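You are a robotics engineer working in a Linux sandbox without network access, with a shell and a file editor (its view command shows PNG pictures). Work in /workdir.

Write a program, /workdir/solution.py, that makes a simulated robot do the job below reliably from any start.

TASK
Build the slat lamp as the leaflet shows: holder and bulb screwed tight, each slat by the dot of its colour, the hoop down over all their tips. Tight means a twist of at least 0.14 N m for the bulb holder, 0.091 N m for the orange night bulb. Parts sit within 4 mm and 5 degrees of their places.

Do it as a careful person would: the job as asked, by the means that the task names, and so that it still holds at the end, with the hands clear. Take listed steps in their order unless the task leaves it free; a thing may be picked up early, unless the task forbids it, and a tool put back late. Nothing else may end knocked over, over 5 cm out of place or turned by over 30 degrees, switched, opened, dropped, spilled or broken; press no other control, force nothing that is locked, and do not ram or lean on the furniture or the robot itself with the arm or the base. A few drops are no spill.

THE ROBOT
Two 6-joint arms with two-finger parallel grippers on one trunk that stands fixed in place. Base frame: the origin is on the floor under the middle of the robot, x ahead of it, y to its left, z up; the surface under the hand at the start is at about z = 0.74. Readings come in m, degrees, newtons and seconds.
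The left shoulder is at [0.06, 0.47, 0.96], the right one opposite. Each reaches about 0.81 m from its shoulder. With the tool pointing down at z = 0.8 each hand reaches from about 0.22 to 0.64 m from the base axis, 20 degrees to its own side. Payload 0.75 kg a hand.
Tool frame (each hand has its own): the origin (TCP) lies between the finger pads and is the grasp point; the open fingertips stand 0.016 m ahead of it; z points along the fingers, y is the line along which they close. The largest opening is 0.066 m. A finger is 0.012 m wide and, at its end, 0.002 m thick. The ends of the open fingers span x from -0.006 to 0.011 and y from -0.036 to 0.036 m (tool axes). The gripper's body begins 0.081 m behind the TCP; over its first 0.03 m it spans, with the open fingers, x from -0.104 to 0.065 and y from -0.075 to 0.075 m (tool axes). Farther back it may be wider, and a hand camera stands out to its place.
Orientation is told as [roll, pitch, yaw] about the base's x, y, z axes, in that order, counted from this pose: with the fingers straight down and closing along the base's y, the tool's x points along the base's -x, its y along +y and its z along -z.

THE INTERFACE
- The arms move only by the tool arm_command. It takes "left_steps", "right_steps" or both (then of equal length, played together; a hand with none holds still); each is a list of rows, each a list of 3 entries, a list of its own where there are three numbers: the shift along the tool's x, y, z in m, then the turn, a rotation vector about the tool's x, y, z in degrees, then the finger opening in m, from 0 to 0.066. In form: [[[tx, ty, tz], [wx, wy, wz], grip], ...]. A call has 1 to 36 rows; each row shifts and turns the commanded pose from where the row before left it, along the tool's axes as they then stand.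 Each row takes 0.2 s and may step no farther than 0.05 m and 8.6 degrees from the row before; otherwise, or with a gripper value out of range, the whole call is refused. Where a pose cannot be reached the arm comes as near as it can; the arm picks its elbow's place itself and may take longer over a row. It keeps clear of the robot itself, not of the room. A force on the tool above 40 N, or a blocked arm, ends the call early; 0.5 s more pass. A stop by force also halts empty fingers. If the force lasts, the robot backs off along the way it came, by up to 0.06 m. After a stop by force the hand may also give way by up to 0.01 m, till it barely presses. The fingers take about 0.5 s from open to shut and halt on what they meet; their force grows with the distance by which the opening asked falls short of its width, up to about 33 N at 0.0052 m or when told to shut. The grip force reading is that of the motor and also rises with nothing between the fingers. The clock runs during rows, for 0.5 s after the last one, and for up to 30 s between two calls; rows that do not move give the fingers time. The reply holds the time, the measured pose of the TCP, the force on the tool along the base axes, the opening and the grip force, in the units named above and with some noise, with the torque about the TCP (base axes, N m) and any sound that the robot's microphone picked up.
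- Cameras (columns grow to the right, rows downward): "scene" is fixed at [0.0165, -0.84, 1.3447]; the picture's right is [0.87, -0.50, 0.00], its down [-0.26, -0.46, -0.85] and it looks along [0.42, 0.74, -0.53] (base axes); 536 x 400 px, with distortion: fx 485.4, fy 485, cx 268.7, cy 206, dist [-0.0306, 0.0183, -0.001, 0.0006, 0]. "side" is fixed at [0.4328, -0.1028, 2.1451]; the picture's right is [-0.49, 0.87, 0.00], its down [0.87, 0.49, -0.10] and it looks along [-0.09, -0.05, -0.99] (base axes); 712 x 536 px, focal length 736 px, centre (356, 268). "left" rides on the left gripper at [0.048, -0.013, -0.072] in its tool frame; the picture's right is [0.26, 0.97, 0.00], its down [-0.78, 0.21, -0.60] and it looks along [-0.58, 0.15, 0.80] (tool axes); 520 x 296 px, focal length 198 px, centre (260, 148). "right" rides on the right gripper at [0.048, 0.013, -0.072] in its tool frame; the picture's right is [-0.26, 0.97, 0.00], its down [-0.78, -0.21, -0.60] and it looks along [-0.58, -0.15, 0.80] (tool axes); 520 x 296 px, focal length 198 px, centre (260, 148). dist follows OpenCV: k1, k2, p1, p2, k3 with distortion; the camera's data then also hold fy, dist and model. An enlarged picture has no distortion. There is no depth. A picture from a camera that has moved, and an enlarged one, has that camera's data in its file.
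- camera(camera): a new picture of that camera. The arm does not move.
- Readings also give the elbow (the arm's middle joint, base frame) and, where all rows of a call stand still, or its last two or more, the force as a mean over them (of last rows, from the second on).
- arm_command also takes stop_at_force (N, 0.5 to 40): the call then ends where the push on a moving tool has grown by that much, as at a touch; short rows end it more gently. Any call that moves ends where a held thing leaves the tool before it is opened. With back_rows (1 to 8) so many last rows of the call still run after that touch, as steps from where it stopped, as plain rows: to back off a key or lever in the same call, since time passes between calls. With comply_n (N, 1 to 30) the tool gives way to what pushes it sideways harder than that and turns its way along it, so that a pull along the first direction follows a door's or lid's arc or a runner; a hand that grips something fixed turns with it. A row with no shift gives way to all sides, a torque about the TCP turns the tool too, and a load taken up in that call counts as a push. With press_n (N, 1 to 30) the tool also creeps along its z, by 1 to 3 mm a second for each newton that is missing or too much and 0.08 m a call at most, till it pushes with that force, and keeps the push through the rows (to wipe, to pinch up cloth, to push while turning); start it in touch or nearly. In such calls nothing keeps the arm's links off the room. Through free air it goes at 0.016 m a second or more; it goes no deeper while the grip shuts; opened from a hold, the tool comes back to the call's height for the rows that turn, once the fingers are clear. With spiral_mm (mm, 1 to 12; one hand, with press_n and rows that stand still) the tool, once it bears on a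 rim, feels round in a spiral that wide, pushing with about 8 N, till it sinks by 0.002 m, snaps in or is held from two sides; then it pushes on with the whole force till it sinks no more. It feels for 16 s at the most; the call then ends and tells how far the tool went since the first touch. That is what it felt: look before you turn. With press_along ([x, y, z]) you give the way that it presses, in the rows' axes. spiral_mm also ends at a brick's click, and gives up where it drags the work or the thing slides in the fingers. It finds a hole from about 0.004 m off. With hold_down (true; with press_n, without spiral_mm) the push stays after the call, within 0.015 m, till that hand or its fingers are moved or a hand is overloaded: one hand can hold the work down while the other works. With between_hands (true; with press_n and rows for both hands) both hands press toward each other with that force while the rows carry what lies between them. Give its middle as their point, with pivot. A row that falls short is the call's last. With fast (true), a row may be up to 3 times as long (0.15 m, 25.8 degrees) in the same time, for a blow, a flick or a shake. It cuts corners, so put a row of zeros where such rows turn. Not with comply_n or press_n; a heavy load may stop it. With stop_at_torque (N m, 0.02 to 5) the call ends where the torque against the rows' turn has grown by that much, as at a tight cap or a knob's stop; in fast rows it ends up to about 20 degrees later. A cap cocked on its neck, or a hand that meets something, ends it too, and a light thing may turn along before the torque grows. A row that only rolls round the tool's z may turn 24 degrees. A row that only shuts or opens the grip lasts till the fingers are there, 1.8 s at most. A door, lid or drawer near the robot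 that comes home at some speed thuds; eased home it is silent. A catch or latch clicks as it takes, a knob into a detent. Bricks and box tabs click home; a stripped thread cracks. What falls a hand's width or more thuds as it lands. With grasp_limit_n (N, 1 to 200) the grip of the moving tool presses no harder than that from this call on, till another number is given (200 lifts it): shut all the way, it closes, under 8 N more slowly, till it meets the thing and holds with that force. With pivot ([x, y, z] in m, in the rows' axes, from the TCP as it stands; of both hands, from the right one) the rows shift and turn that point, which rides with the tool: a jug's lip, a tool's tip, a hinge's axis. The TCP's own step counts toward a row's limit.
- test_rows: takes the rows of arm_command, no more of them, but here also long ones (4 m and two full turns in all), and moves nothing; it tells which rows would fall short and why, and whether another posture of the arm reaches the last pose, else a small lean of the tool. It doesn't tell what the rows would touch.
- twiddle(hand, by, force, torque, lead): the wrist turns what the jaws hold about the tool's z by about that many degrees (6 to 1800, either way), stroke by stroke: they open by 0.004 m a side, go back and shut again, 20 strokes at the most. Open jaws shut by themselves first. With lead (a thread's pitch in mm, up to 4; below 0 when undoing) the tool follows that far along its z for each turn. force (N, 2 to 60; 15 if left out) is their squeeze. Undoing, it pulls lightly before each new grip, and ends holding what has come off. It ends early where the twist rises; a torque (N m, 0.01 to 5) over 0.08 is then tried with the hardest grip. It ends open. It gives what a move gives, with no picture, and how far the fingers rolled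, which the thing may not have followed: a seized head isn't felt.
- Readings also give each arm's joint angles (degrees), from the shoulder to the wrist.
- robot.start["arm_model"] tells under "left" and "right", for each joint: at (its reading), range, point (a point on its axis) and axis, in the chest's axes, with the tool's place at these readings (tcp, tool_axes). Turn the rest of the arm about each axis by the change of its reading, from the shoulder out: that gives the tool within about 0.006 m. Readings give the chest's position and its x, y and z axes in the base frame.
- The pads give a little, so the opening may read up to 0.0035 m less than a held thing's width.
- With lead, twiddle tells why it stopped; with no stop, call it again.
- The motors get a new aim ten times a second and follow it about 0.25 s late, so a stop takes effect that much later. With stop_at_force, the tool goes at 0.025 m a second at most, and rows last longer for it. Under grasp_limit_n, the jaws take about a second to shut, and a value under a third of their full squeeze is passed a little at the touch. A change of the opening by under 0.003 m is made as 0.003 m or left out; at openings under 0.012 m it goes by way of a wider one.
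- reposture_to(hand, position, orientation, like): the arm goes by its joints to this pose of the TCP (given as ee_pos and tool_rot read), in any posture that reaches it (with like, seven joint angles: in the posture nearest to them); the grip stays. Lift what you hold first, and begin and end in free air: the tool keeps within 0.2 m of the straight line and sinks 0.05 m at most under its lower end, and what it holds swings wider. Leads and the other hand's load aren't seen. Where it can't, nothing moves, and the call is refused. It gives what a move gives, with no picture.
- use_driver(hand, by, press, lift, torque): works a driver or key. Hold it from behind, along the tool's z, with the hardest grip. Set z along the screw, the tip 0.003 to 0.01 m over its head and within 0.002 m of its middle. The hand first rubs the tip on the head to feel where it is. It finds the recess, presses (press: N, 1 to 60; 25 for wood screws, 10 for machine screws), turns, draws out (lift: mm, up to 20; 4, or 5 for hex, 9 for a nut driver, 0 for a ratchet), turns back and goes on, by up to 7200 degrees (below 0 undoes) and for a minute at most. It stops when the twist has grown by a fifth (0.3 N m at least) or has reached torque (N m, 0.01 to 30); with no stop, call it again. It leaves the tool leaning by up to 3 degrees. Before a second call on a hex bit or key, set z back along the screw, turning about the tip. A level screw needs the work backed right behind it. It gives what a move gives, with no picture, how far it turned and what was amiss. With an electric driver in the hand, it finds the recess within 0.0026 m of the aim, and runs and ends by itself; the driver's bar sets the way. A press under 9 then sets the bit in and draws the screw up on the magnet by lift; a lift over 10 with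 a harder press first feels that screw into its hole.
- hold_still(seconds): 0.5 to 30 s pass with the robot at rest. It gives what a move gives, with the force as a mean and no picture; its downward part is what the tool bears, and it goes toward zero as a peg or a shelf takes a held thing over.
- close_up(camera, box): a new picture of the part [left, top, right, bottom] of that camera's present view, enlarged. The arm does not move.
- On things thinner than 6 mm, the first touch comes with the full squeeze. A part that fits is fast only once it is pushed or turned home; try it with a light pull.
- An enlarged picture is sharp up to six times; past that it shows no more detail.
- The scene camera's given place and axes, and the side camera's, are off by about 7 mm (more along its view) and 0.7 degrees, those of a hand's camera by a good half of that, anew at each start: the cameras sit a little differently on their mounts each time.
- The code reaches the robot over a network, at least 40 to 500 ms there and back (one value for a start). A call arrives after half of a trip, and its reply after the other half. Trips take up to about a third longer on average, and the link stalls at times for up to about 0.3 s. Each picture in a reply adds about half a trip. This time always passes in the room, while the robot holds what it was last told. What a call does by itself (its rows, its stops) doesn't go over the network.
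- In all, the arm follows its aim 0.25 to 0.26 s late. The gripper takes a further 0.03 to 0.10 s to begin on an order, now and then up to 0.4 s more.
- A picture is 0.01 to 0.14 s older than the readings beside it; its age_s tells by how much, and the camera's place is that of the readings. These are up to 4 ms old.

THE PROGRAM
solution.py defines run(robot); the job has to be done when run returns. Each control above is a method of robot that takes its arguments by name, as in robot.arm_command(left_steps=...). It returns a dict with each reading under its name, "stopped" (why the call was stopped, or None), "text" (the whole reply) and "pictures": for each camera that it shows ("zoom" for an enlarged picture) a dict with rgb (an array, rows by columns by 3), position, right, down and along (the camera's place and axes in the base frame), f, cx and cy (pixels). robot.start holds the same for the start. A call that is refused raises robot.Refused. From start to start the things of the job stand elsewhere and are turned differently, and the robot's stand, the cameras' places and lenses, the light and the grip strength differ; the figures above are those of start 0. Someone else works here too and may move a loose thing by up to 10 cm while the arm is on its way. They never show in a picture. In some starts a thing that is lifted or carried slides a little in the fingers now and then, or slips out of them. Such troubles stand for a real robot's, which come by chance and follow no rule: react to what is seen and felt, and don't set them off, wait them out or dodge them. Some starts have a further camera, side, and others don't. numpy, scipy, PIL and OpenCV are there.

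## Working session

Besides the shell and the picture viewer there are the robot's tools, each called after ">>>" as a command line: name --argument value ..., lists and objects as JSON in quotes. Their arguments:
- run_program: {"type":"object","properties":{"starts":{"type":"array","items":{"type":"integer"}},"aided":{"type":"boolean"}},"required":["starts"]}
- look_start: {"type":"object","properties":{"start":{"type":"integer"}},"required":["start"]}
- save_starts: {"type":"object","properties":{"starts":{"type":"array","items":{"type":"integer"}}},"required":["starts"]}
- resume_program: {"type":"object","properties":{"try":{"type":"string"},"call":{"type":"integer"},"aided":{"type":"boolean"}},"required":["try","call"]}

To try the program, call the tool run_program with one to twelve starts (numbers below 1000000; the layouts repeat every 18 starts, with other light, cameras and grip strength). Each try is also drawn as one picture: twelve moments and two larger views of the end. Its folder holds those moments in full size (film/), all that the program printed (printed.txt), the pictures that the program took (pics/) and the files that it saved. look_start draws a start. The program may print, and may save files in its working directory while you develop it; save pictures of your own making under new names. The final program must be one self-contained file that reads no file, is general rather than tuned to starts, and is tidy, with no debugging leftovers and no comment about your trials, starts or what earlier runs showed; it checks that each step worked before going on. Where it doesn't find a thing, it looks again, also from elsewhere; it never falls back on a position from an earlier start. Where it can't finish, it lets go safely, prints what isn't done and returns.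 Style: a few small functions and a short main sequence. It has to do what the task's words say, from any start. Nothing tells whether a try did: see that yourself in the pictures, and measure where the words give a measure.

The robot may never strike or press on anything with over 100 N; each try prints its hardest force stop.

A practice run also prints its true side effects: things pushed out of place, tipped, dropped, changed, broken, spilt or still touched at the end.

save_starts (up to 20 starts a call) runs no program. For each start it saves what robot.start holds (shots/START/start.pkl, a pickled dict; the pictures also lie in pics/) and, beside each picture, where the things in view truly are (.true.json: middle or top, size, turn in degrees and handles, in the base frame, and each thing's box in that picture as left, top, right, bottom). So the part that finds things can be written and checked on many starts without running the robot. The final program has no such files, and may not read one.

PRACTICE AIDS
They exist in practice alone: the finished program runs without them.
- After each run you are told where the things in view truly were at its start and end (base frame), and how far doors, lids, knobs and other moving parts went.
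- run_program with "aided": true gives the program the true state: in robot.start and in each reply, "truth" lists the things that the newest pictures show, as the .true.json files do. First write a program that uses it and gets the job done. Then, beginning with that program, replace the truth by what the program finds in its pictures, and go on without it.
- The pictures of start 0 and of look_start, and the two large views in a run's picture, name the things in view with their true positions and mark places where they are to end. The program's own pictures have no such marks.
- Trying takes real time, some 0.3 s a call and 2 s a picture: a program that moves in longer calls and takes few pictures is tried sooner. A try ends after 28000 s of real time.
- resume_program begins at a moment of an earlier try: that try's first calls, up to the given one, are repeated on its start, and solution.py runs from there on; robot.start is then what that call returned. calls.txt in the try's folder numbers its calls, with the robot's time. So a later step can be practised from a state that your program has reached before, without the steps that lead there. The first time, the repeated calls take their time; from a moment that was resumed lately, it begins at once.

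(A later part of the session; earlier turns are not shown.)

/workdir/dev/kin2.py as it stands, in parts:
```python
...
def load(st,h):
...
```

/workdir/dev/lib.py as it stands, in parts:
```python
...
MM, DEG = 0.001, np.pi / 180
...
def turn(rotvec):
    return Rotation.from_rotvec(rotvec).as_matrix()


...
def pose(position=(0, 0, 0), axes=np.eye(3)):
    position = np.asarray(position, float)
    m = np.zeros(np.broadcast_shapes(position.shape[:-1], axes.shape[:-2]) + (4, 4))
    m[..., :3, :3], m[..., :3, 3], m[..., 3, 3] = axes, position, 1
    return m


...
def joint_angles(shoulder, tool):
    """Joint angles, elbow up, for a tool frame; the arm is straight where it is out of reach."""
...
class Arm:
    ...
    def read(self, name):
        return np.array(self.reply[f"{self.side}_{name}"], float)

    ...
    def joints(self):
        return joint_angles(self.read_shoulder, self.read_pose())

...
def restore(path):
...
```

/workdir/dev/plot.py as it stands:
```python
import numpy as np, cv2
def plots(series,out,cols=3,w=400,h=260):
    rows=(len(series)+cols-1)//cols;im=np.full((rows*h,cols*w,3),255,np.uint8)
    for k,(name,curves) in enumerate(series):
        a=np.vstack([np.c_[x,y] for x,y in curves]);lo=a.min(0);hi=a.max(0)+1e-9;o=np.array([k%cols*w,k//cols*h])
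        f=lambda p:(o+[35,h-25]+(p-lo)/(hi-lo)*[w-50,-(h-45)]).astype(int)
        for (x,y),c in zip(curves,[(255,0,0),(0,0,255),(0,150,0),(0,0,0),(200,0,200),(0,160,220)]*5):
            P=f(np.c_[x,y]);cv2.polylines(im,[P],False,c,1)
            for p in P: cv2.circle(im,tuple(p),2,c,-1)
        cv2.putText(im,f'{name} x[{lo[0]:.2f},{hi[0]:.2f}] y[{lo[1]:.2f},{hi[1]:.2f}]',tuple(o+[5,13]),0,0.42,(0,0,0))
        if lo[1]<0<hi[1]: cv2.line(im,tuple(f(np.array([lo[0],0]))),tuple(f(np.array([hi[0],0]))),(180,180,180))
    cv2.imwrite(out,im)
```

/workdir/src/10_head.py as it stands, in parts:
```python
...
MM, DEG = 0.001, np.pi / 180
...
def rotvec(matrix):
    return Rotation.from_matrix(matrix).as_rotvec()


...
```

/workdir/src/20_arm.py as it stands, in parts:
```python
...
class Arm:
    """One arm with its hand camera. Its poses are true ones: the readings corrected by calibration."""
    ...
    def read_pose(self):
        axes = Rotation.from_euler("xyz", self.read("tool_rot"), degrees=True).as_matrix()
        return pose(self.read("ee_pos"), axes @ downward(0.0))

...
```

```bash
cd /workdir; cat runs/032*/printed.txt
```

```text
@325 take slat green [-83 155 33] r cost 12 lean 20 w3 ->[48 0 -16] #0 c0.86 [0.6 1.6 0.0 1.9 -0.1 1.1]
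    desc True [-0.4 0.4 19.9][-0.5 -0.2 12.1][0.2 0.6 10.7][-0.1 -0.7 -1.8] w2.2 lamp [0.6 -0.1 0.0 -0.0 0.1 -0.3]
    own #1 c0.86 [-1.5 -0.2 0.5 -0.3 1.4 0.1]
    low False [-1.3 -1.6 21.2][0.3 -0.0 20.4][0.0 0.2 19.6][1.6 1.7 17.7][-0.0 0.8 17.4][-0.0 0.9 17.3][-0.2 0.6 17.1][1.3 0.2 16.3][2.0 0.6 15.8] lamp [-0.1 -0.4 0.3 0.0 0.0 -0.0]
    own #2 c0.86 [0.0 -0.1 0.4 0.0 -0.2 0.1]
    low True [-0.4 1.8 24.6][-0.7 -0.8 18.2][-0.7 -0.9 18.0][2.5 0.3 17.9][0.6 2.2 18.2][-0.1 0.3 16.8][-0.0 -1.2 16.1][0.5 -0.2 12.3][0.1 0.3 7.3][1.2 0.7 2.5][1.4 1.1 0.7]
@366 take slat blue [55 156 32] l cost 11 lean 15 w3 ->[42 24 -16] #3 c0.89 [0.1 -1.2 0.0 -2.2 -0.2 -0.5]
    desc True [2.4 -1.8 23.1][-0.7 0.2 13.7][1.0 -0.4 8.0][-1.1 0.1 0.8] w2.2 lamp [-0.0 0.9 0.6 0.0 -0.0 0.0]
    own #4 c0.85 [-1.7 -0.3 0.7 -0.1 1.1 -0.6]
    low True [2.3 -1.3 25.5][1.3 -0.8 23.7][-0.2 0.7 15.7][0.4 -0.4 17.8][0.4 0.1 14.3][0.1 0.0 8.2][-0.0 -0.1 5.1][0.2 -0.5 -0.3]
@390 take slat yellow [-129 154 32] r cost 9 lean 15 w3 ->[42 -24 -16] #5 c0.89 [-1.0 -0.8 -0.0 -1.7 -0.3 0.3]
    desc True [0.1 0.1 20.1][-0.1 -0.2 14.1][-1.2 -0.4 5.0][0.2 0.4 1.2] w2.2 lamp [0.0 0.0 0.0 -0.0 -0.0 0.0]
    own #6 c0.89 [1.9 0.2 0.5 0.1 -1.0 0.5]
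    low True [0.2 -0.9 27.0][1.1 1.1 21.3][0.3 0.1 19.2][0.6 1.1 19.5][-0.2 -0.4 14.5][-1.0 -1.7 5.6][-0.9 -1.4 0.6][0.8 -0.0 -0.4]
@417 take slat red [-37 154 32] l cost 10 lean 10 w3 ->[24 42 -16] #7 c0.89 [0.4 0.8 0.0 2.0 0.4 -0.6]
    desc True [0.6 -1.5 21.9][-0.1 -1.6 15.4][-0.4 0.8 7.0][0.2 0.3 0.7] w2.2 lamp [0.0 0.0 0.0 -0.0 -0.0 0.0]
    own #8 c0.88 [0.7 -0.4 0.5 -0.3 -0.8 -0.3]
    low True [-0.1 -0.7 23.6][0.2 -0.9 21.1][0.7 -2.0 19.4][-0.6 -0.6 18.3][0.2 -0.3 18.2][-0.0 -0.6 14.8][-0.4 0.0 8.9][-0.6 -0.1 3.9][0.3 -1.0 -0.2]
@442 take slat yellow [9 155 32] l cost 10 lean 5 w3 ->[0 48 -16] #9 c0.90 [0.0 -1.3 0.0 -2.0 -0.3 -0.3]
    desc True [-0.8 0.5 20.7][-0.4 0.5 14.4][-0.5 -0.4 8.4][-1.1 0.7 -0.2] w2.2 lamp [0.0 0.0 0.0 -0.0 -0.0 0.0]
    own #10 c0.87 [1.9 0.3 0.3 0.2 -0.4 -0.2]
    low True [-0.2 -2.5 23.3][1.2 -0.7 20.7][2.1 -0.7 19.9][-0.6 -0.5 17.9][-0.2 -1.3 18.7][-0.1 -1.4 18.7][3.5 -0.1 18.4][0.7 0.3 14.6][-0.4 -0.8 22.4][-0.3 0.3 14.9][-1.8 -0.5 10.5][-2.1 0.9 -0.5]
@468 take slat green [101 156 32] l cost 10 lean 5 w3 ->[-24 42 -16] #11 c0.87 [-0.6 -1.8 0.0 -2.3 -0.5 -1.0]
    desc True [-2.3 1.1 17.6][-0.7 0.3 16.2][0.4 -0.7 12.2][-0.6 -0.2 3.3][-0.3 -0.3 -0.4] w2.2 lamp [0.0 0.0 0.0 -0.0 -0.0 0.0]
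    own #12 c0.86 [0.5 0.1 0.5 0.1 0.6 -0.4]
    low True [-0.4 -1.5 21.9][0.8 -1.1 21.7][1.3 -1.7 21.5][0.5 -1.0 17.6][0.4 -0.8 17.2][-0.8 0.2 14.4][-1.5 0.8 8.5][-2.3 2.1 0.1]
@492 take slat green [12 -156 32] r cost 8 lean 5 w3 ->[-24 -42 -16] #13 c0.85 [0.4 1.4 0.0 2.0 -0.1 0.6]
    desc True [-0.4 0.6 21.2][-1.2 0.3 13.5][0.0 0.1 10.2][-0.8 -0.5 -0.8] w2.2 lamp [-0.4 -0.6 -0.7 -0.0 -0.0 0.2]
    own #14 c0.87 [-1.9 0.5 0.5 0.1 1.4 0.3]
    low False [-0.0 -0.6 23.7][0.2 -1.2 19.9][1.4 1.0 19.2][0.9 0.9 18.3][1.0 1.0 15.6][1.0 2.1 14.9] lamp [-0.0 0.1 0.1 -0.0 -0.0 0.0]
    own #15 c0.86 [0.0 -0.4 0.2 -0.2 -0.1 -0.1]
    low True [-0.9 0.6 24.2][-1.0 0.1 19.6][-0.2 1.3 18.2][1.1 0.1 18.0][1.1 0.3 17.9][0.8 1.0 17.7][0.3 1.4 17.4][-0.4 -0.1 17.5][0.6 1.1 19.0][0.9 0.5 15.4][0.9 1.1 10.6][0.5 1.2 6.7][0.4 1.0 1.1][1.2 1.8 0.5]
@532 take slat blue [-126 -156 32] r cost 9 lean 5 w3 ->[0 -48 -16] #16 c0.87 [-1.0 -2.6 0.0 -2.1 0.1 1.5]
    desc True [-0.7 -1.3 21.9][-1.9 -1.7 12.0][-1.0 -0.5 6.8][-0.4 -0.2 0.2] w2.2 lamp [0.3 -0.1 -0.5 0.0 0.0 -0.1]
    own #17 c0.86 [-0.8 0.2 0.4 0.1 0.2 0.3]
    low True [0.2 0.2 24.0][0.1 0.3 19.7][1.0 0.7 18.7][0.1 1.0 15.6][-0.1 1.4 10.0][0.1 1.0 4.0][0.2 1.2 0.9][1.2 2.1 1.1]
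@557 take slat red [-79 -156 33] r cost 9 lean 5 w3 ->[24 -42 -16] #18 c0.88 [0.4 0.4 0.0 1.6 -0.1 1.1]
    desc True [-0.9 -1.5 22.9][-1.9 -1.8 12.8][-0.6 -0.3 7.1][-0.6 -0.8 0.5] w2.2 lamp [0.0 0.0 0.0 0.0 0.0 0.0]
    own #19 c0.87 [-1.4 0.4 0.4 0.1 1.1 0.1]
    low False [1.8 0.4 23.6][0.6 0.5 21.2][0.1 1.6 19.0][1.6 0.2 18.6][1.3 1.2 18.7][0.9 1.6 18.6][0.3 1.6 18.0][-1.3 -1.7 17.3][0.8 -0.2 19.0][1.3 1.5 16.6][0.9 2.7 15.5] lamp [0.0 0.0 0.0 0.0 0.0 0.0]
    own #20 c0.87 [1.6 -0.2 0.3 -0.1 -0.7 0.1]
    low False [-3.9 -4.8 21.1][0.9 1.4 19.6][0.6 2.2 16.9][1.0 2.7 15.9] lamp [0.0 0.0 0.0 0.0 0.0 0.0]
    watch #21 c0.91 [-0.1 0.9 1.6 0.4 -1.0 -0.1]
    low True [-1.7 -2.9 22.4][1.5 -0.1 20.2][0.7 0.5 18.7][0.2 0.3 17.9][1.0 0.3 11.4][0.6 0.1 6.9][0.5 -0.3 2.8][0.8 0.3 2.6]
@612 take slat blue [-33 -156 33] r cost 9 lean 5 w3 ->[-42 24 -16] #22 c0.84 [0.1 -0.9 0.0 -1.8 0.3 0.5]
    desc True [-1.7 -1.6 23.7][-3.0 -2.2 13.6][-1.7 -1.1 5.9][-0.8 0.7 1.2] w2.2 lamp [0.0 0.0 0.0 0.0 0.0 0.0]
    own #23 c0.87 [-0.9 0.1 0.3 0.1 0.3 0.2]
    low False [-0.6 0.9 23.8][0.8 1.1 20.1][1.0 1.9 17.3][1.3 1.9 16.9] lamp [0.0 0.0 0.0 0.0 0.0 0.0]
    own #24 c0.87 [-0.2 -0.0 0.3 0.0 -0.0 0.3]
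    low True [-2.6 -2.7 23.4][-0.3 -0.5 18.2][-0.0 0.5 18.6][-0.1 0.8 16.0][0.6 1.1 10.1][-0.6 -0.2 1.3][0.1 0.8 1.2][0.4 1.2 1.2]
@645 take slat red [103 -155 33] r cost 9 lean 5 w3 ->[-48 -0 -16] #25 c0.88 [-0.1 -2.2 0.0 -2.2 0.3 0.9]
    desc True [-1.0 -0.9 18.5][-1.1 -0.7 12.8][-0.6 -2.0 5.6][0.3 -0.9 4.1][-0.1 0.3 2.8][-0.3 0.2 2.3] w2.2 lamp [-0.3 -0.6 0.3 -0.0 -0.0 -0.1]
    own #26 c0.84 [-2.8 -0.0 0.4 0.1 0.8 0.3]
    low True [-0.5 0.3 22.8][1.1 1.7 20.2][1.8 1.3 20.2][1.6 1.0 19.5][0.6 2.4 18.8][0.3 1.7 17.9][1.3 0.8 17.6][-1.4 -1.4 17.4][-0.0 -0.0 17.9][0.1 -0.5 15.0][0.6 0.1 10.5][-1.1 -0.8 4.1][-1.1 -0.9 0.7][-0.7 -0.7 0.7]
@679 take slat yellow [57 -156 33] r cost 9 lean 5 w3 ->[-42 -24 -16] #27 c0.86 [0.4 -2.2 0.0 -1.8 0.5 0.6]
    desc True [1.3 0.8 30.7][-4.3 -3.6 15.0][-1.5 -1.3 10.3][-0.5 -1.2 1.3] w2.2 lamp [-0.0 0.2 -0.2 0.0 -0.0 0.1]
    own #28 c0.83 [-1.6 -0.1 0.4 0.0 0.3 0.6]
    low True [1.4 1.9 21.7][1.1 1.4 20.7][1.3 1.5 20.7][1.2 1.3 19.8][-0.6 -0.7 12.7][-0.1 0.4 9.4][-1.9 -1.9 0.9][-0.8 -1.0 0.8][-0.4 -0.8 0.8]checkpoint slats call 705
```

```bash
cd /workdir/dev && cat > fr6.py <<'EOF'
from vw import *
import lib
from plot import plots
d=sys.argv[1];st,log=pickle.load(open(f'/workdir/runs/{d}/log.pkl','rb'))
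room=restore('/workdir/runs/028_start133/ck_bulb.pkl');A={a.side:a for a in room.arms};R=[]
for i,(n,k,r) in enumerate(log):
    if n!='arm_command': continue
    s='left' if 'left_steps' in k else 'right';a=A[s];q0=a.joints();c0=joint_angles(a.read_shoulder,a.command)
    for row in k[s+'_steps']: a.command=a.command@pose(row[0],turn(np.array(row[1])*DEG))
    a.reply=r;c1=joint_angles(a.read_shoulder,a.command)
    R.append((i+326,s,len(k[s+'_steps']),'comply_n' in k,(c1-c0)/DEG,(a.joints()-q0)/DEG,(a.joints()-c1)/DEG,a.joints()/DEG,a.read('wrist_force')))
if len(sys.argv)>2:
  for r in R:
    if int(sys.argv[2])<=r[0]<=int(sys.argv[3]): print(r[0],r[1][0],r[2],'dc',r[4].round(2),'dm',r[5].round(2),'lag',r[6].round(2),r[8])
  print(r[7])
S=[]
for j in range(6):
    S.append((f'j{j+1} dm vs dc',[tuple(np.array([(np.clip(r[4][j],-1.2,1.2),np.clip(r[5][j],-1.2,1.2)) for r in R if r[1]==s and r[2]==3 and r[3]]).T) for s in A]))
import cv2 as c;c.polylines=lambda *a:0
plots(S,'/workdir/m.png',3,450,400)
EOF
rm -f ../m.png; python3 fr6.py 032_start133 564 590
```

```text
564 r 3 dc [ 0.    0.93  0.   -0.   -1.1   0.44] dm [ 0.09  0.85  0.1  -0.2  -1.09  0.22] lag [ 0.39 -5.21 -4.81  0.48  9.04 -0.2 ] [0.8 1.2 4. ]
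565 r 3 dc [ 0.    1.09  0.    0.   -0.63  0.41] dm [ 0.03  0.83  0.29 -0.17 -0.77  0.72] lag [ 0.41 -5.47 -4.52  0.3   8.9   0.11] [2.3 1.3 4. ]
566 r 3 dc [ 0.  0.  0. -0. -0.  0.] dm [-0.05  0.01  0.04  0.09 -0.27 -0.1 ] lag [ 0.36 -5.46 -4.47  0.4   8.63  0.01] [-0.6 -2.6  3.3]
567 r 7 dc [-0.02 -5.03 -2.32 -0.19  4.99  0.4 ] dm [ 0.09 -1.98 -2.96 -0.16  5.23  0.15] lag [ 0.47 -2.41 -5.12  0.43  8.87 -0.24] [ 0.6  0.  -6.3]
568 r 6 dc [  1.08   4.24 -11.65  -0.24   9.36   1.39] dm [  1.16   3.31 -11.84  -0.33   8.4    1.86] lag [ 0.55 -3.34 -5.3   0.34  7.92  0.22] [-5.5 -6.8 -0.8]
569 r 13 dc [ -2.18  17.46 -25.12  -2.01   8.18  44.59] dm [ -2.31  18.74 -26.15  -1.72   8.01  43.75] lag [ 0.42 -2.06 -6.32  0.63  7.75 -0.62] [-7.6 -8.2 -1.4]
570 r 7 dc [-0.27  4.31 -7.24 -0.95  2.86 15.5 ] dm [-0.26  4.63 -7.59 -0.75  3.18 15.47] lag [ 0.43 -1.74 -6.67  0.84  8.07 -0.65] [-8.6 -8.6 -1.3]
573 r 5 dc [ 2.18  2.16 -3.26  0.26  1.83  2.02] dm [ 1.91  2.12 -3.13 -0.09  1.42  2.26] lag [ 0.16 -1.78 -6.54  0.5   7.66 -0.41] [-8.7 -9.8 -2.1]
574 r 3 dc [-0.    0.43 -0.19  0.21  0.   -0.35] dm [ 0.02  0.4  -0.27  0.16  0.23 -0.32] lag [ 0.18 -1.81 -6.63  0.45  7.89 -0.38] [-7.6 -8.4 -0.1]
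575 r 3 dc [ 0.    0.34 -0.19  0.   -0.    0.26] dm [-0.    0.55 -0.55  0.2   0.25 -0.06] lag [ 0.18 -1.61 -6.99  0.65  8.14 -0.7 ] [-9.8 -9.6 -2.4]
576 r 3 dc [-0.    0.05 -0.   -0.36  0.   -0.  ] dm [ 0.01  0.19 -0.28 -0.39  0.22  0.1 ] lag [ 0.19 -1.46 -7.27  0.61  8.36 -0.6 ] [ -7.9 -10.4  -1.4]
577 r 3 dc [ 0.11  0.    0.   -0.   -0.    0.  ] dm [ 0.12 -0.   -0.01 -0.04 -0.08  0.13] lag [ 0.2  -1.46 -7.28  0.57  8.29 -0.47] [-7.5 -8.8 -1.8]
578 r 3 dc [ 0.    0.    0.   -0.    0.16  0.21] dm [ 0.06  0.01 -0.   -0.   -0.01  0.06] lag [ 0.26 -1.45 -7.28  0.57  8.12 -0.62] [0.6 0.7 1.8]
579 r 3 dc [ 0.    0.    0.    0.    0.16 -0.39] dm [0.03 0.06 0.01 0.03 0.03 0.02] lag [ 0.29 -1.4  -7.27  0.6   7.99 -0.2 ] [2.7 2.3 2.4]
580 r 3 dc [ 0.    0.    0.   -0.15  0.13  0.2 ] dm [-0.03 -0.05  0.22 -0.12  0.4  -0.01] lag [ 0.26 -1.44 -7.05  0.63  8.25 -0.41] [-8.2 -9.2 -1.2]
581 r 3 dc [ 0.    0.16 -0.53 -0.   -0.    0.2 ] dm [ 0.02  0.03 -0.39 -0.13 -0.02  0.04] lag [ 0.27 -1.57 -6.91  0.5   8.23 -0.57] [-7.6 -9.4 -1.8]
582 r 3 dc [ 0.07  0.7  -0.12  0.    0.    0.17] dm [ 0.05  0.31 -0.09  0.06 -0.35  0.05] lag [ 0.24 -1.96 -6.88  0.55  7.89 -0.69] [-4.4 -4.9  1.9]
583 r 2 dc [-0.51 -3.62  3.35  0.63 -3.28 -0.42] dm [-0.23 -1.19  2.38  0.59 -2.24 -0.09] lag [ 0.52  0.47 -7.85  0.51  8.92 -0.36] [ 8.4 10.4  2.3]
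584 r 5 dc [ 0.01 -0.93 -2.42  0.2   2.7   0.18] dm [-0.04 -0.04 -3.    0.    2.74  0.22] lag [ 0.47  1.36 -8.43  0.31  8.96 -0.32] [ 1.4  1.1 -3.7]
585 r 5 dc [-2.07 -1.75  4.12 -0.23 -1.46 -2.6 ] dm [-2.07 -2.    4.25  0.1  -2.03 -2.38] lag [ 0.47  1.11 -8.3   0.64  8.38 -0.1 ] [ 8.6  9.1 -0.2]
588 r 5 dc [ 2.44  3.65 -1.82 -0.59  0.4   2.43] dm [ 2.19  0.86 -0.23 -0.61  0.03  1.87] lag [ 0.22 -1.67 -6.71  0.62  8.01 -0.66] [ -9.  -10.4  -1.5]
589 r 3 dc [-0.    0.99 -1.61 -0.    0.    0.63] dm [ 0.11  1.28 -1.95 -0.12  0.21  0.72] lag [ 0.33 -1.38 -7.06  0.49  8.23 -0.57] [ -8.4 -10.6  -1.5]
590 r 3 dc [ 0.    0.7   0.    0.   -0.   -0.55] dm [-0.    0.26  0.06  0.16 -0.28 -0.43] lag [ 0.33 -1.83 -7.    0.66  7.95 -0.45] [1.4 3.4 6.5]
[   4.89 -101.86  103.5    -0.81   86.92    4.43]
```

View /workdir/m.png

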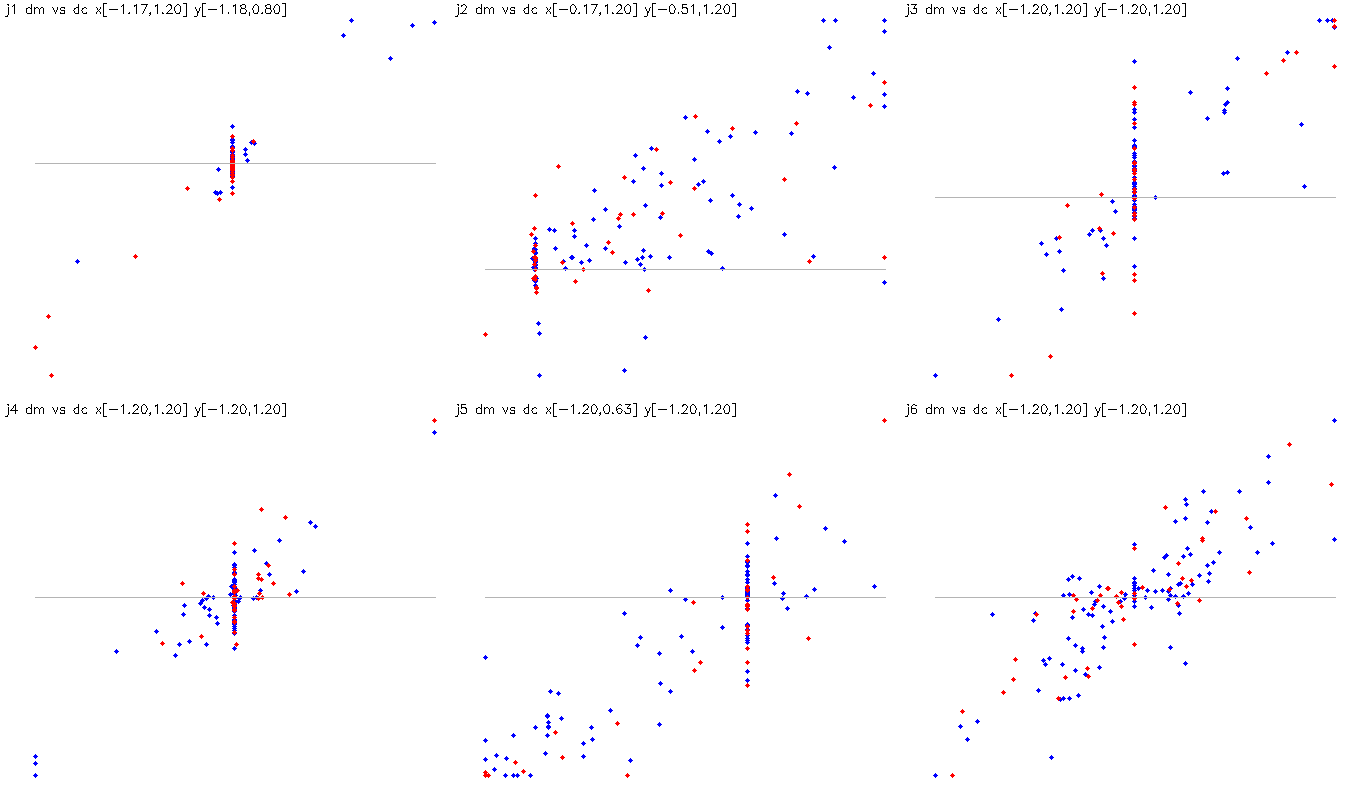

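```bash
cd /workdir/dev && cat > fr7.py <<'EOF'
from vw import *
d=sys.argv[1];st,log=pickle.load(open(f'/workdir/runs/{d}/log.pkl','rb'))
room=restore('/workdir/runs/028_start133/ck_bulb.pkl');A={a.side:a for a in room.arms};R=[]
for i,(n,k,r) in enumerate(log):
    if n!='arm_command': continue
    s='left' if 'left_steps' in k else 'right';a=A[s];c0=a.command
    for row in k[s+'_steps']: a.command=a.command@pose(row[0],turn(np.array(row[1])*DEG))
    a.reply=r;m=a.read_pose()
    if int(sys.argv[2])<=i+326<=int(sys.argv[3]) and s==sys.argv[4]: print(i+326,len(k[s+'_steps']),'C' if 'comply_n' in k else ' ',((a.command-c0)[:3,3]/MM).round(1),'lag',((m-a.command)[:3,3]/MM).round(1),(rotvec(m[:3,:3]@a.command[:3,:3].T)/DEG).round(1),a.read('wrist_force'),r['text'][:r['text'].index('time_s')][:100].replace('\n',' '))
EOF
python3 fr7.py 032_start133 326 420 right
```

```text
326 12   [-17.8  89.6  98.1] lag [  1.2  -1.7 -18.9] [-1.7  1.   0.3] [-0.5 -0.1 -4. ] 
327 9   [-47.9  49.5 -92.3] lag [ 2.7 -1.3  4.5] [ 0.3 -0.5  0.2] [1.4 1.8 1.4] 
328 6   [-22.4  13.1 -22.6] lag [1.5 0.4 6.4] [ 0.4 -0.4 -0. ] [1.7 3.6 2.9] 
330 3 C [-0.3 -0.6 -6.3] lag [0.9 0.8 5.3] [ 0.5 -0.4 -0.4] [2.2 4.1 1.8] 
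331 3 C [ 0.9 -0.8 -5.9] lag [-0.2  0.9  3.4] [ 0.5 -0.2 -0.3] [2.8 5.3 3.3] 
332 3 C [ 0.3  0.3 -5.1] lag [0.2 1.4 7.2] [ 0.6 -0.1 -0.3] [0.6 3.4 3.4] 
333 3 C [ -0.2  -1.  -10.6] lag [0.  1.  5.3] [ 0.4 -0.2 -0.2] [2.  3.8 3.9] 
334 3   [ 0. -0.  0.] lag [1.  1.  5.1] [ 0.4 -0.6 -0.2] [-0.4 -0.9  4.2] 
335 7 C [ 2.2  2.4 57.3] lag [ -1.7  -2.6 -25.3] [-1.9  1.1  0.1] [-0.2  0.8 -5. ] 
336 6   [ 14.2 -45.4  17.3] lag [ -2.2   0.7 -16.9] [-1.4  0.6  0.1] [ 9.  16.6  1. ] 
337 10   [128.8 -81.1  10. ] lag [ -2.8  -1.  -17.6] [-1.3  1.4  0.3] [11.4 12.2  0.8] 
338 5   [ -8.8 -30.1 -22.2] lag [ -2.5   2.  -16.4] [-0.8  0.9  0. ] [10.9 10.8 -1.5] 
341 2 C [ -1.4  -0.6 -27. ] lag [-1.4 -0.3  3.5] [ 0.6 -0.2  0. ] [-8.9 -9.9 -1.2] 
342 3 C [ 2.1  2.  -0.7] lag [-1.8 -0.8  3.5] [ 0.4 -0.1 -0.2] [-5.2 -5.9 -0.1] 
343 3 C [ 0.6  0.5 -1.5] lag [-2.5 -0.9  4.1] [ 0.3 -0.  -0. ] [-8.9 -7.3 -0.6] 
344 3 C [ 0.4  0.4 -1. ] lag [-1.7  0.   3.3] [ 0.4 -0.1 -0.2] [-10.6  -9.7  -0.7] 
345 3 C [-0.9 -0.8 -0.3] lag [-1.8  0.3  3.2] [ 0.5  0.  -0.2] [-9.2 -9.3 -1.4] 
346 3 C [ 0.3 -0.3 -0.1] lag [-2.1  0.7  3.2] [0.6 0.  0.1] [-1.2 -2.3  0.3] 
347 3 C [ 0.3 -0.4 -0.1] lag [-2.3  1.   3.1] [0.6 0.1 0.1] [-2.2 -2.8  0.6] 
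348 3 C [-0.3 -0.3 -4.1] lag [-1.1  1.1  6.4] [ 0.8 -0.3 -0.4] [-4.5 -4.5  1.6] 
349 2 C [-0.1  0.4 19.2] lag [ -2.1  -0.7 -13.3] [-0.8  1.3  0.2] [10.5  9.4  1.6] 
350 5 C [ 3.4 -2.1 21.1] lag [ -3.7   0.1 -20. ] [-1.1  1.5  0.1] [ 1.3  1.9 -4.1] 
351 4   [ -6.1   2.3 -27.3] lag [-0.2 -1.2  4.2] [ 0.4 -0.5 -0.3] [-8.3 -8.7 -1.4] 
354 2 C [ 1.2 -2.7 -5.5] lag [-1.7  2.4  6.8] [ 0.7 -0.4  0.1] [1.6 1.6 3.5] 
355 3 C [ 1.4 -0.8 -4.2] lag [-2.8  1.7  4.6] [0.5 0.1 0.1] [-4.  -3.3  2.5] 
356 3 C [0.9 0.8 0.3] lag [-3.5  0.9  4.1] [0.3 0.4 0.3] [-5.7 -5.   0.7] 
357 3 C [0.9 0.8 0.3] lag [-2.3  0.7  3.9] [0.3 0.1 0.4] [-3.2 -2.9  1.9] 
358 3 C [-2.5 -0.1 -0.1] lag [-0.8  2.   4.2] [ 0.7 -0.2 -0.1] [1.4 1.3 2.4] 
359 3 C [-0.  -1.4 -0.2] lag [-1.2  1.7  3. ] [ 0.8 -0.1 -0. ] [-4.5 -3.2  0.7] 
360 3 C [-0.3 -0.3 -3.8] lag [-0.8  1.1  6.1] [ 0.8 -0.2 -0.2] [-1.8 -1.8  1.4] 
361 2 C [ 0.2  3.9 21.3] lag [ -2.5  -1.7 -18.9] [-1.2  1.6  0.1] [ 9.5  7.7 -1.1] 
362 2 C [ -2.2  -1.3 -30. ] lag [-0.5  0.1  6.1] [ 0.4 -0.1 -0.1] [-1.4 -1.2  2.9] 
363 3 C [-0.1 -0.  -6. ] lag [0.5 0.5 7.3] [ 0.4 -0.2 -0.2] [0.6 0.5 5.8] 
364 2 C [-0. -0. -3.] lag [0.4 0.7 8.5] [ 0.5 -0.3 -0.2] [4.5 2.5 7.8] 
365 3   [0. 0. 0.] lag [0.1 1.1 8.6] [ 0.6 -0.2 -0.2] [3.6 4.2 1.2] 
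366 8 C [ 2.5  2.9 61.1] lag [-1.4 -0.3 -9.2] [-1.   1.9  0.2] [-0.1  0.8 -5.1] 
367 30   [-155.2 -444.2  109.1] lag [ 2.8 -0.7  6.6] [1.4 0.4 0.3] [6.9 0.9 1.6] 
392 36   [  13.3  563.  -139. ] lag [ 3.4 -1.1 14.8] [ 0.2 -0.2 -0.2] [-1.6 -2.9  1. ] 
393 3   [-3.7  3.4 -2.1] lag [ 2.8 -0.4 15.1] [ 0.4 -0.3 -0.3] [-4.  -9.6  0.3] 
394 6   [-36.7  33.  -19. ] lag [ 3.4 -1.3 15.5] [-0.  -0.3 -0.1] [ -6.6 -17.2  -1.8] 
396 3 C [-3.5 -2.4 -9.4] lag [ 3.6  0.6 17. ] [ 0.4 -0.5  0.1] [1.3 3.4 3.4] 
397 3 C [-0.1 -0.4 -6. ] lag [ 3.4  0.8 17. ] [ 0.3 -0.5 -0.1] [-0.7 -2.4  1.8] 
398 3 C [-0.  -0.2 -7. ] lag [ 2.3  0.7 14.9] [ 0.2 -0.2  0. ] [-1.1 -1.5  1.9] 
399 3 C [ 1.   0.2 -4.9] lag [ 2.6  1.3 16. ] [ 0.2 -0.2  0.2] [1.2 5.9 3. ] 
400 3   [0. 0. 0.] lag [ 3.2  1.  13.5] [ 0.4 -0.4  0.2] [ 4.6 13.3  8.4] 
401 7 C [ 2.4  4.1 57.1] lag [  1.1  -1.9 -11.1] [-2.1  0.6  0.3] [-0.5 -0.8 -5.5] 
402 9   [ 48.4 -18.9 117.3] lag [ 1.8  2.4 -8.7] [-1.8  0.7  0.1] [-0.9 -0.4 -5.1] 
403 15   [ 210.1 -112.5   19.7] lag [ 3.6  1.2 -5.8] [-0.9  1.4  0.1] [10.   9.3  1.8] 
404 9   [ -49.6  -40.2 -126.1] lag [ 3.2  0.3 17.1] [ 0.6 -0.   0.3] [-2.7 -3.5  0.4] 
405 5   [-21.1 -22.  -28.3] lag [ 5.   1.8 16.7] [ 1.2 -0.5  0.1] [1.6 1.1 2.7] 
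408 6 C [-16.9  11.   19.1] lag [ 3.5 -0.4 -3.8] [-0.5  1.1  0.3] [ 7.1  7.3 -2.4] 
409 3 C [ 1.   0.9 -6.1] lag [ 2.6 -0.4 -3.4] [-0.8  1.1  0.2] [ 9.1 10.1 -0.2] 
410 3 C [-0.5 -0.5 -2.3] lag [ 2.2 -0.6 -3.3] [-0.8  1.2 -0.2] [10.2  8.7 -0.6] 
411 3 C [0.3 0.3 0.1] lag [ 1.9 -0.3 -3.1] [-0.7  1.2 -0.1] [7.6 6.5 0.2] 
412 3 C [-1.4 -1.6 -6.5] lag [ 2.3 -0.1 -1.6] [-0.6  1.1 -0.2] [ 9.  10.3  0.3] 
413 2 C [  2.1  -1.  -25.3] lag [ 1.3  1.  14.8] [ 0.6 -0.3 -0.2] [-8.7 -8.2 -0.6] 
414 2 C [-0.9 -0.9 -7. ] lag [ 2.3  2.2 16.9] [ 0.7 -0.4 -0.2] [-0.3  1.2  3.6] 
415 3 C [-0.2 -0.2 -5.9] lag [ 3.5  3.2 21.8] [ 1.  -0.7 -0.3] [2.3 1.7 9.7] 
416 3   [-0.  0.  0.] lag [ 3.9  3.  21.9] [ 0.9 -1.  -0.3] [ 1.  -0.6 -0.1] 
417 7 C [ 4.6  2.4 55.1] lag [1.3 2.2 4.3] [-0.8  1.5  0.3] [-0.7 -0.2 -4. ] 
418 29   [-150.  -417.   114.6] lag [ 6.1  2.6 19.3] [1.3 0.1 0.4] [7.4 0.4 2.1] 
```

```bash
cd /workdir/dev && cat > fr8.py <<'EOF'
from vw import *
d=sys.argv[1];st,log=pickle.load(open(f'/workdir/runs/{d}/log.pkl','rb'))
mode=sys.argv[2]
if d.startswith('032'):
  room=restore('/workdir/runs/028_start133/ck_bulb.pkl');A={a.side:a for a in room.arms};base=326
else:
  class Rb: start=st
  A={s:Arm(Rb,s) for s in('left','right')};base=1
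for side in ('right','left'):
 a=A[side];w=0.066
 for i,(n,k,r) in enumerate(log):
    if n!='arm_command' or side+'_steps' not in k: continue
    rows=k[side+'_steps'];m0=a.read_pose();F0=a.read('wrist_force');a.reply=r;m=a.read_pose()
    if rows[-1][2]>w+0.005 and w==0:
        print(i+base,side,'release lag',((m0-a.command)[:3,3]/MM).round(1),'moved',((m-m0)[:3,3]/MM).round(1),F0,a.read('wrist_force'),r['text'][:r['text'].index('time_s')][:100])
        if mode=='all': a.command=a.command.copy();a.command[:3,3]=m0[:3,3]
        if mode=='z': a.command=a.command.copy();a.command[2,3]=m0[2,3]
    w=rows[-1][2]
    for row in rows: a.command=a.command@pose(row[0],turn(np.array(row[1])*DEG))
    if np.linalg.norm(m[:2,3]-[.3,a.read_shoulder[1,3]])<.04: print(i+base,'      park lag',((m-a.command)[:3,3]/MM).round(1),(rotvec(m[:3,:3]@a.command[:3,:3].T)/DEG).round(1),a.read('wrist_force'))
EOF
python3 fr8.py 032_start133 none; echo; python3 fr8.py 032_start133 all; echo; python3 fr8.py 028_start133 none | cut -c1-150
```

```text
365 right release lag [0.4 0.7 8.5] moved [-0.3  0.4  0.1] [4.5 2.5 7.8] [3.6 4.2 1.2] 
367       park lag [ 2.8 -0.7  6.6] [1.4 0.4 0.3] [6.9 0.9 1.6]
416 right release lag [ 3.5  3.2 21.8] moved [ 0.4 -0.2  0.1] [2.3 1.7 9.7] [ 1.  -0.6 -0.1] 
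418       park lag [ 6.1  2.6 19.3] [1.3 0.1 0.4] [7.4 0.4 2.1]
531 right release lag [ 4.   5.  32.6] moved [0.3 0.4 0.3] [ 1.9  3.2 11.2] [4.7 5.2 1.5] 
556 right release lag [ 2.7  8.2 44.5] moved [0.2 0.  0.3] [ 2.6  4.3 12.3] [0.8 0.1 0.4] 
611 right release lag [ 5.3 12.2 58.1] moved [ 0.4 -0.2  0.2] [ 5.1  5.6 14. ] [ 0.6 -1.  -1.1] 
644 right release lag [ 7.  14.9 70.3] moved [0.4 0.6 0. ] [ 4.3  8.3 13.1] [3.1 5.3 1.5] 
678 right release lag [11.  19.6 79.1] moved [0.  0.3 0.3] [ 6.1  6.8 12.3] [-1.9 -3.7 -1. ] 
703 right release lag [15.  24.8 90. ] moved [-0.1  0.3  0.2] [ 5.8  7.6 12. ] [-2.1 -1.9 -0.3] 
705       park lag [16.3 24.4 88.3] [1.  0.  0.1] [6.  1.5 1.7]
389 left release lag [-0.5 -1.2  8.6] moved [-0.1  0.2  0.2] [ 2.3 -3.4  7.9] [-6.4  7.9 -1.9] 
391       park lag [ 0.8 -0.3 10.4] [-0.8  0.4 -0. ] [8.  0.7 3.1]
441 left release lag [-0.9 -5.3 18.7] moved [ 0.1 -0.1  0.3] [  7.8 -11.6  11.5] [-3.4  5.1 -1.7] 
467 left release lag [-0.3 -8.  24.1] moved [ 0.  -0.1  0.2] [ 4.5 -8.1  6.4] [-2.3  2.5 -1. ] 
491 left release lag [  0.5 -11.3  32.4] moved [ 0.  -0.1  0.1] [  8.  -12.3   7.2] [-0.7  0.7 -0.1] 
493       park lag [  2.2 -12.1  34.6] [-0.7  0.8  0.3] [ 8.2 -1.5  2.6]
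601       park lag [  4.5 -11.1  32.8] [-0.8  0.3  0. ] [ 8.4 -0.1  3.2]
602       park lag [  3.6 -11.6  31.3] [-0.5  0.5 -0.2] [ 6.1 -0.4  0.7]

365 right release lag [0.4 0.7 8.5] moved [-0.3  0.4  0.1] [4.5 2.5 7.8] [3.6 4.2 1.2] 
367       park lag [ 2.3 -1.4 -1.9] [1.4 0.4 0.3] [6.9 0.9 1.6]
416 right release lag [ 3.1  2.5 13.4] moved [ 0.4 -0.2  0.1] [2.3 1.7 9.7] [ 1.  -0.6 -0.1] 
418       park lag [ 2.6 -0.6 -2.5] [1.3 0.1 0.4] [7.4 0.4 2.1]
531 right release lag [ 0.5  1.7 10.8] moved [0.3 0.4 0.3] [ 1.9  3.2 11.2] [4.7 5.2 1.5] 
556 right release lag [-1.3  3.3 11.8] moved [0.2 0.  0.3] [ 2.6  4.3 12.3] [0.8 0.1 0.4] 
611 right release lag [ 2.6  3.9 13.6] moved [ 0.4 -0.2  0.2] [ 5.1  5.6 14. ] [ 0.6 -1.  -1.1] 
644 right release lag [ 1.7  2.8 12.2] moved [0.4 0.6 0. ] [ 4.3  8.3 13.1] [3.1 5.3 1.5] 
678 right release lag [4.  4.7 8.8] moved [0.  0.3 0.3] [ 6.1  6.8 12.3] [-1.9 -3.7 -1. ] 
703 right release lag [ 4.   5.2 10.9] moved [-0.1  0.3  0.2] [ 5.8  7.6 12. ] [-2.1 -1.9 -0.3] 
705       park lag [ 1.3 -0.4 -1.8] [1.  0.  0.1] [6.  1.5 1.7]
389 left release lag [-0.5 -1.2  8.6] moved [-0.1  0.2  0.2] [ 2.3 -3.4  7.9] [-6.4  7.9 -1.9] 
391       park lag [1.4 0.9 1.8] [-0.8  0.4 -0. ] [8.  0.7 3.1]
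441 left release lag [-0.4 -4.1 10.1] moved [ 0.1 -0.1  0.3] [  7.8 -11.6  11.5] [-3.4  5.1 -1.7] 
467 left release lag [ 0.6 -2.8  5.5] moved [ 0.  -0.1  0.2] [ 4.5 -8.1  6.4] [-2.3  2.5 -1. ] 
491 left release lag [ 0.8 -3.3  8.2] moved [ 0.  -0.1  0.1] [  8.  -12.3   7.2] [-0.7  0.7 -0.1] 
493       park lag [ 1.7 -0.7  2.2] [-0.7  0.8  0.3] [ 8.2 -1.5  2.6]
601       park lag [4.  0.3 0.4] [-0.8  0.3  0. ] [ 8.4 -0.1  3.2]
602       park lag [ 3.1 -0.2 -1.1] [-0.5  0.5 -0.2] [ 6.1 -0.4  0.7]

35       park lag [ 1.9  1.3 -3.9] [1.4 0.7 0.1] [6.8 1.1 3.4]
72       park lag [-0.4 -2.3 -4.3] [1.2 0.5 0.1] [6.2 0.7 3.7]
88       park lag [ 1.6 -1.1 -8.5] [1.2 1.  0.1] [ 0.6  1.3 -4.1]
117 right release lag [-1.6  0.4  1.8] moved [ 0.1 -0.2 -0.2] [-1.3 -2.7  3.1] [0.8 1.1 1.4] 
148 right release lag [ 1.  -0.7  1.6] moved [0.3 0.2 0.9] [-10.1 -12.8   0.3] [-4.  -5.5  1.3] 
174 right release lag [ -2.6  -1.2 -11. ] moved [0.4 0.  1.8] [ 5.1  7.3 -3.4] [-3.3 -3.7 -2.4] 
200 right release lag [ 1.8 -1.5  1.1] moved [-0.7  0.8  0. ] [ -8.  -12.1  -0.6] [-0.1 -0.3  2.8] 
226 right release lag [ -2.8  -1.8 -12.1] moved [0.  0.1 0.3] [ 5.3  6.3 -4.3] [ 1.   2.3 -3.1] 
233 right release lag [ 0.6 -1.1  2.8] moved [-0.1  0.9  0. ] [ -6.4 -10.1   3. ] [-2.1 -3.9  2.2] 
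261 right release lag [-1.9 -0.1  5.4] moved [ 0.8  1.2 -1.1] [ -5.1 -12.8   4.3] [ -4.9 -11.9   3.1] 
292 right release lag [ 2.3 -1.7  2.3] moved [-0.3 -0.3 -1.6] [3.6 0.  3.1] [5.6 8.1 0.6] 
318 right release lag [-3.3  1.3  1.1] moved [ 1.1 -0.6  0. ] [-10.3 -12.6  -0.7] [4.8 5.5 1.6] 
324 right release lag [ -1.4  -2.2 -16.3] moved [-0.2  0.   0.2] [8.4 9.  0.2] [ 8.4 10.3 -2.5] 
365 right release lag [ 3.4 -0.1 16.3] moved [ 0.2 -0.3  0.1] [-2.  -3.3  9.7] [-0.6 -1.6 -1.1] 
367       park lag [ 1.4 -0.3 -3.1] [1.5 0.3 0.3] [8.  0.2 2.5]
3       park lag [ 1.2 -0.9 -1.8] [-0.7  0.7 -0.1] [ 6.9 -0.7  3.7]
65       park lag [ 0.8 -0.1 -4.3] [-0.4  0.9  0.2] [ 4.7 -1.7 -3.2]
75       park lag [-1.1 -0.1 -5. ] [-1.   1.3 -0.3] [-0.2  0.  -5.4]
95       park lag [-0.5 -1.1 -4.4] [-0.6  1.2  0.2] [ 1.3 -0.5 -5.4]
341       park lag [-0.3 -1.  -5.3] [-0.8  1.  -0.1] [ 2.1 -0.6 -4.2]
395 left release lag [ -1.8   0.2 -15.8] moved [0.2 0.4 0.4] [ 14.4 -18.8   2.7] [ 2.1 -2.4 -3. ] 
397       park lag [ 3.2 -0.6 -1.7] [-1.   0.3 -0.1] [ 7.9 -1.2  3.5]
```

```bash
cd /workdir/dev && python3 fr6.py 032_start133 341 364 | cut -c1-170;  python3 fr6.py 032_start133 378 389 | cut -c1-170
```

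```text
341 r 2 dc [ 0.5   3.32 -1.49 -1.58  1.3   1.06] dm [ 0.13  0.99 -0.8  -1.17  1.32  0.6 ] lag [-0.04 -0.87  1.03  0.41 -0.64 -0.28] [-8.9 -9.9 -1.2]
342 r 3 dc [ 0.    0.55 -0.82 -0.    0.    0.31] dm [ 0.04  0.53 -0.82 -0.15  0.18  0.63] lag [ 0.   -0.89  1.02  0.25 -0.46  0.04] [-5.2 -5.9 -0.1]
343 r 3 dc [ 0.    0.29 -0.26 -0.    0.    0.12] dm [ 0.04  0.21 -0.22 -0.02  0.15  0.04] lag [ 0.04 -0.97  1.05  0.24 -0.31 -0.04] [-8.9 -7.3 -0.6]
344 r 3 dc [ 0.    0.2  -0.17 -0.   -0.   -0.4 ] dm [ 0.02  0.38 -0.32  0.01 -0.21 -0.28] lag [ 0.06 -0.79  0.9   0.24 -0.53  0.08] [-10.6  -9.7  -0.7]
345 r 3 dc [ 0.    0.    0.    0.    0.36 -0.32] dm [-0.02  0.09 -0.14  0.12  0.47 -0.35] lag [ 0.04 -0.7   0.76  0.36 -0.41  0.05] [-9.2 -9.3 -1.4]
346 r 3 dc [ 0.    0.   -0.   -0.13  0.    0.29] dm [ 0.01  0.02 -0.02 -0.   -0.    0.01] lag [ 0.05 -0.68  0.74  0.49 -0.42 -0.23] [-1.2 -2.3  0.3]
347 r 3 dc [ 0.    0.    0.   -0.15  0.    0.31] dm [ 0.01  0.07 -0.12 -0.08  0.12  0.33] lag [ 0.06 -0.6   0.62  0.56 -0.3  -0.21] [-2.2 -2.8  0.6]
348 r 3 dc [ 0.    0.4   0.   -0.   -0.   -0.59] dm [ 0.01  0.06  0.   -0.25 -0.18 -0.11] lag [ 0.06 -0.94  0.63  0.31 -0.48  0.28] [-4.5 -4.5  1.6]
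349 r 2 dc [ 0.03 -3.59  3.4   0.32 -3.27 -0.16] dm [-0.06 -1.34  2.75  0.36 -2.51 -0.64] lag [-0.02  1.32 -0.02  0.35  0.28 -0.19] [10.5  9.4  1.6]
350 r 5 dc [-0.32 -1.09 -2.03 -0.42  2.44  0.53] dm [-0.1  -0.83 -1.27 -0.51  1.74  0.71] lag [ 0.19  1.57  0.74  0.25 -0.42 -0.02] [ 1.3  1.9 -4.1]
351 r 4 dc [ 0.43  2.98 -0.59  0.41  0.86  0.17] dm [ 0.2   0.44 -0.29  0.09  0.56  0.3 ] lag [-0.03 -0.97  1.03 -0.07 -0.72  0.11] [-8.3 -8.7 -1.4]
354 r 2 dc [-0.38 -0.01  1.1   0.43 -1.   -0.51] dm [-0.13  0.17  0.33  0.72 -0.55 -0.59] lag [ 0.22 -0.79  0.27  0.23 -0.27  0.03] [1.6 1.6 3.5]
355 r 3 dc [-0.    0.4   0.   -0.47 -0.28 -0.  ] dm [-0.05  0.58  0.06 -0.23 -0.01 -0.  ] lag [ 0.17 -0.61  0.32  0.47  0.01  0.03] [-4.  -3.3  2.5]
356 r 3 dc [-0.    0.    0.    0.   -0.36  0.39] dm [-0.03  0.05 -0.06  0.03  0.05  0.15] lag [ 0.14 -0.55  0.26  0.5   0.41 -0.21] [-5.7 -5.   0.7]
357 r 3 dc [-0.    0.   -0.   -0.   -0.35  0.27] dm [-0.05  0.02  0.04 -0.12 -0.64  0.09] lag [ 0.09 -0.54  0.3   0.38  0.12 -0.39] [-3.2 -2.9  1.9]
358 r 3 dc [-0.    0.    0.    0.48  0.58 -0.43] dm [ 0.01  0.05 -0.07  0.48  0.08  0.02] lag [ 0.1  -0.49  0.23  0.38 -0.38  0.05] [1.4 1.3 2.4]
359 r 3 dc [-0.1   0.    0.    0.    0.3  -0.45] dm [-0.16 -0.05  0.34  0.22  0.06 -0.69] lag [ 0.04 -0.54  0.57  0.61 -0.63 -0.19] [-4.5 -3.2  0.7]
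360 r 3 dc [-0.    0.37  0.    0.   -0.   -0.38] dm [-0.02  0.09 -0.09 -0.2   0.24 -0.13] lag [ 0.02 -0.83  0.48  0.41 -0.38  0.05] [-1.8 -1.8  1.4]
361 r 2 dc [ 0.51 -2.94  1.68 -0.61 -2.24  0.45] dm [ 0.43 -0.44  1.54 -0.64 -1.86  0.17] lag [-0.06  1.67  0.35  0.37 -0.   -0.22] [ 9.5  7.7 -1.1]
362 r 2 dc [-0.    2.73  0.49  0.27 -0.73 -0.31] dm [ 0.04  0.35  0.33  0.11 -0.62 -0.05] lag [-0.03 -0.7   0.19  0.21  0.11  0.04] [-1.4 -1.2  2.9]
363 r 3 dc [-0.    0.34  0.56  0.11 -0.87 -0.25] dm [-0.01  0.42  0.17 -0.01 -0.65 -0.12] lag [-0.03 -0.62 -0.2   0.09  0.32  0.17] [0.6 0.5 5.8]
364 r 2 dc [-0.    0.18  0.27  0.06 -0.43 -0.13] dm [ 0.02  0.01  0.36  0.05 -0.5  -0.06] lag [-0.01 -0.78 -0.11  0.08  0.25  0.24] [4.5 2.5 7.8]
[   4.89 -101.86  103.5    -0.81   86.92    4.43]
378 l 7 dc [ -2.51  10.16 -10.72   9.28  -3.24 -16.57] dm [ -2.59   9.56  -9.63   8.94  -3.14 -16.49] lag [ 0.14 -0.39 -0.03 -0.34  0.85  0.28] [-12.9  15.9  -2.8]
381 l 5 dc [-1.97  0.5  -0.42  1.19  0.87 -2.83] dm [-1.91  0.32 -0.27  1.23  0.1  -2.68] lag [ 0.2  -0.58  0.12 -0.3   0.08  0.43] [-10.5  13.8  -2.1]
382 l 3 dc [-0.    0.46  0.    0.    0.   -1.09] dm [-0.17  0.42 -0.52  0.37  0.45 -1.21] lag [ 0.03 -0.63 -0.4   0.06  0.53  0.31] [ 2.4 -2.6  3.8]
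383 l 3 dc [ 0.    0.55 -0.2  -0.    0.   -0.29] dm [-0.02  0.74  0.02  0.03 -0.05 -0.48] lag [ 0.02 -0.44 -0.18  0.1   0.48  0.12] [-4.4  5.5  0.4]
384 l 3 dc [-0.    0.   -0.5   0.    0.24  0.26] dm [-0.01  0.36 -1.07 -0.01  0.62 -0.04] lag [ 0.   -0.08 -0.75  0.09  0.86 -0.18] [-14.5  16.7  -3.5]
385 l 3 dc [ 0.    0.44  0.   -0.    0.    0.4 ] dm [-0.01  0.27  0.12  0.04 -0.19  0.38] lag [-0.01 -0.25 -0.62  0.13  0.67 -0.2 ] [-13.8  15.7  -2. ]
386 l 2 dc [ 0.38 -4.42  4.84 -0.64 -3.74  1.3 ] dm [ 0.24 -1.84  4.8  -0.65 -3.66  1.38] lag [-0.15  2.33 -0.66  0.12  0.74 -0.12] [ 15.7 -19.6   1.2]
387 l 2 dc [ 0.    2.63  0.87 -0.01 -0.91  0.04] dm [ 0.08  0.09  0.41 -0.21 -0.47  0.06] lag [-0.07 -0.2  -1.12 -0.08  1.18 -0.1 ] [ 3.1 -2.8  4.7]
388 l 3 dc [ 0.    0.09  0.97 -0.01 -1.06  0.05] dm [ 0.    0.03  0.98 -0.04 -1.11  0.06] lag [-0.07 -0.25 -1.11 -0.1   1.13 -0.08] [ 2.3 -3.4  7.9]
389 l 3 dc [-0. -0.  0.  0. -0. -0.] dm [-0.    0.04 -0.13  0.02  0.19 -0.01] lag [-0.07 -0.21 -1.24 -0.08  1.32 -0.09] [-6.4  7.9 -1.9]
[   4.89 -101.86  103.5    -0.81   86.92    4.43]
```

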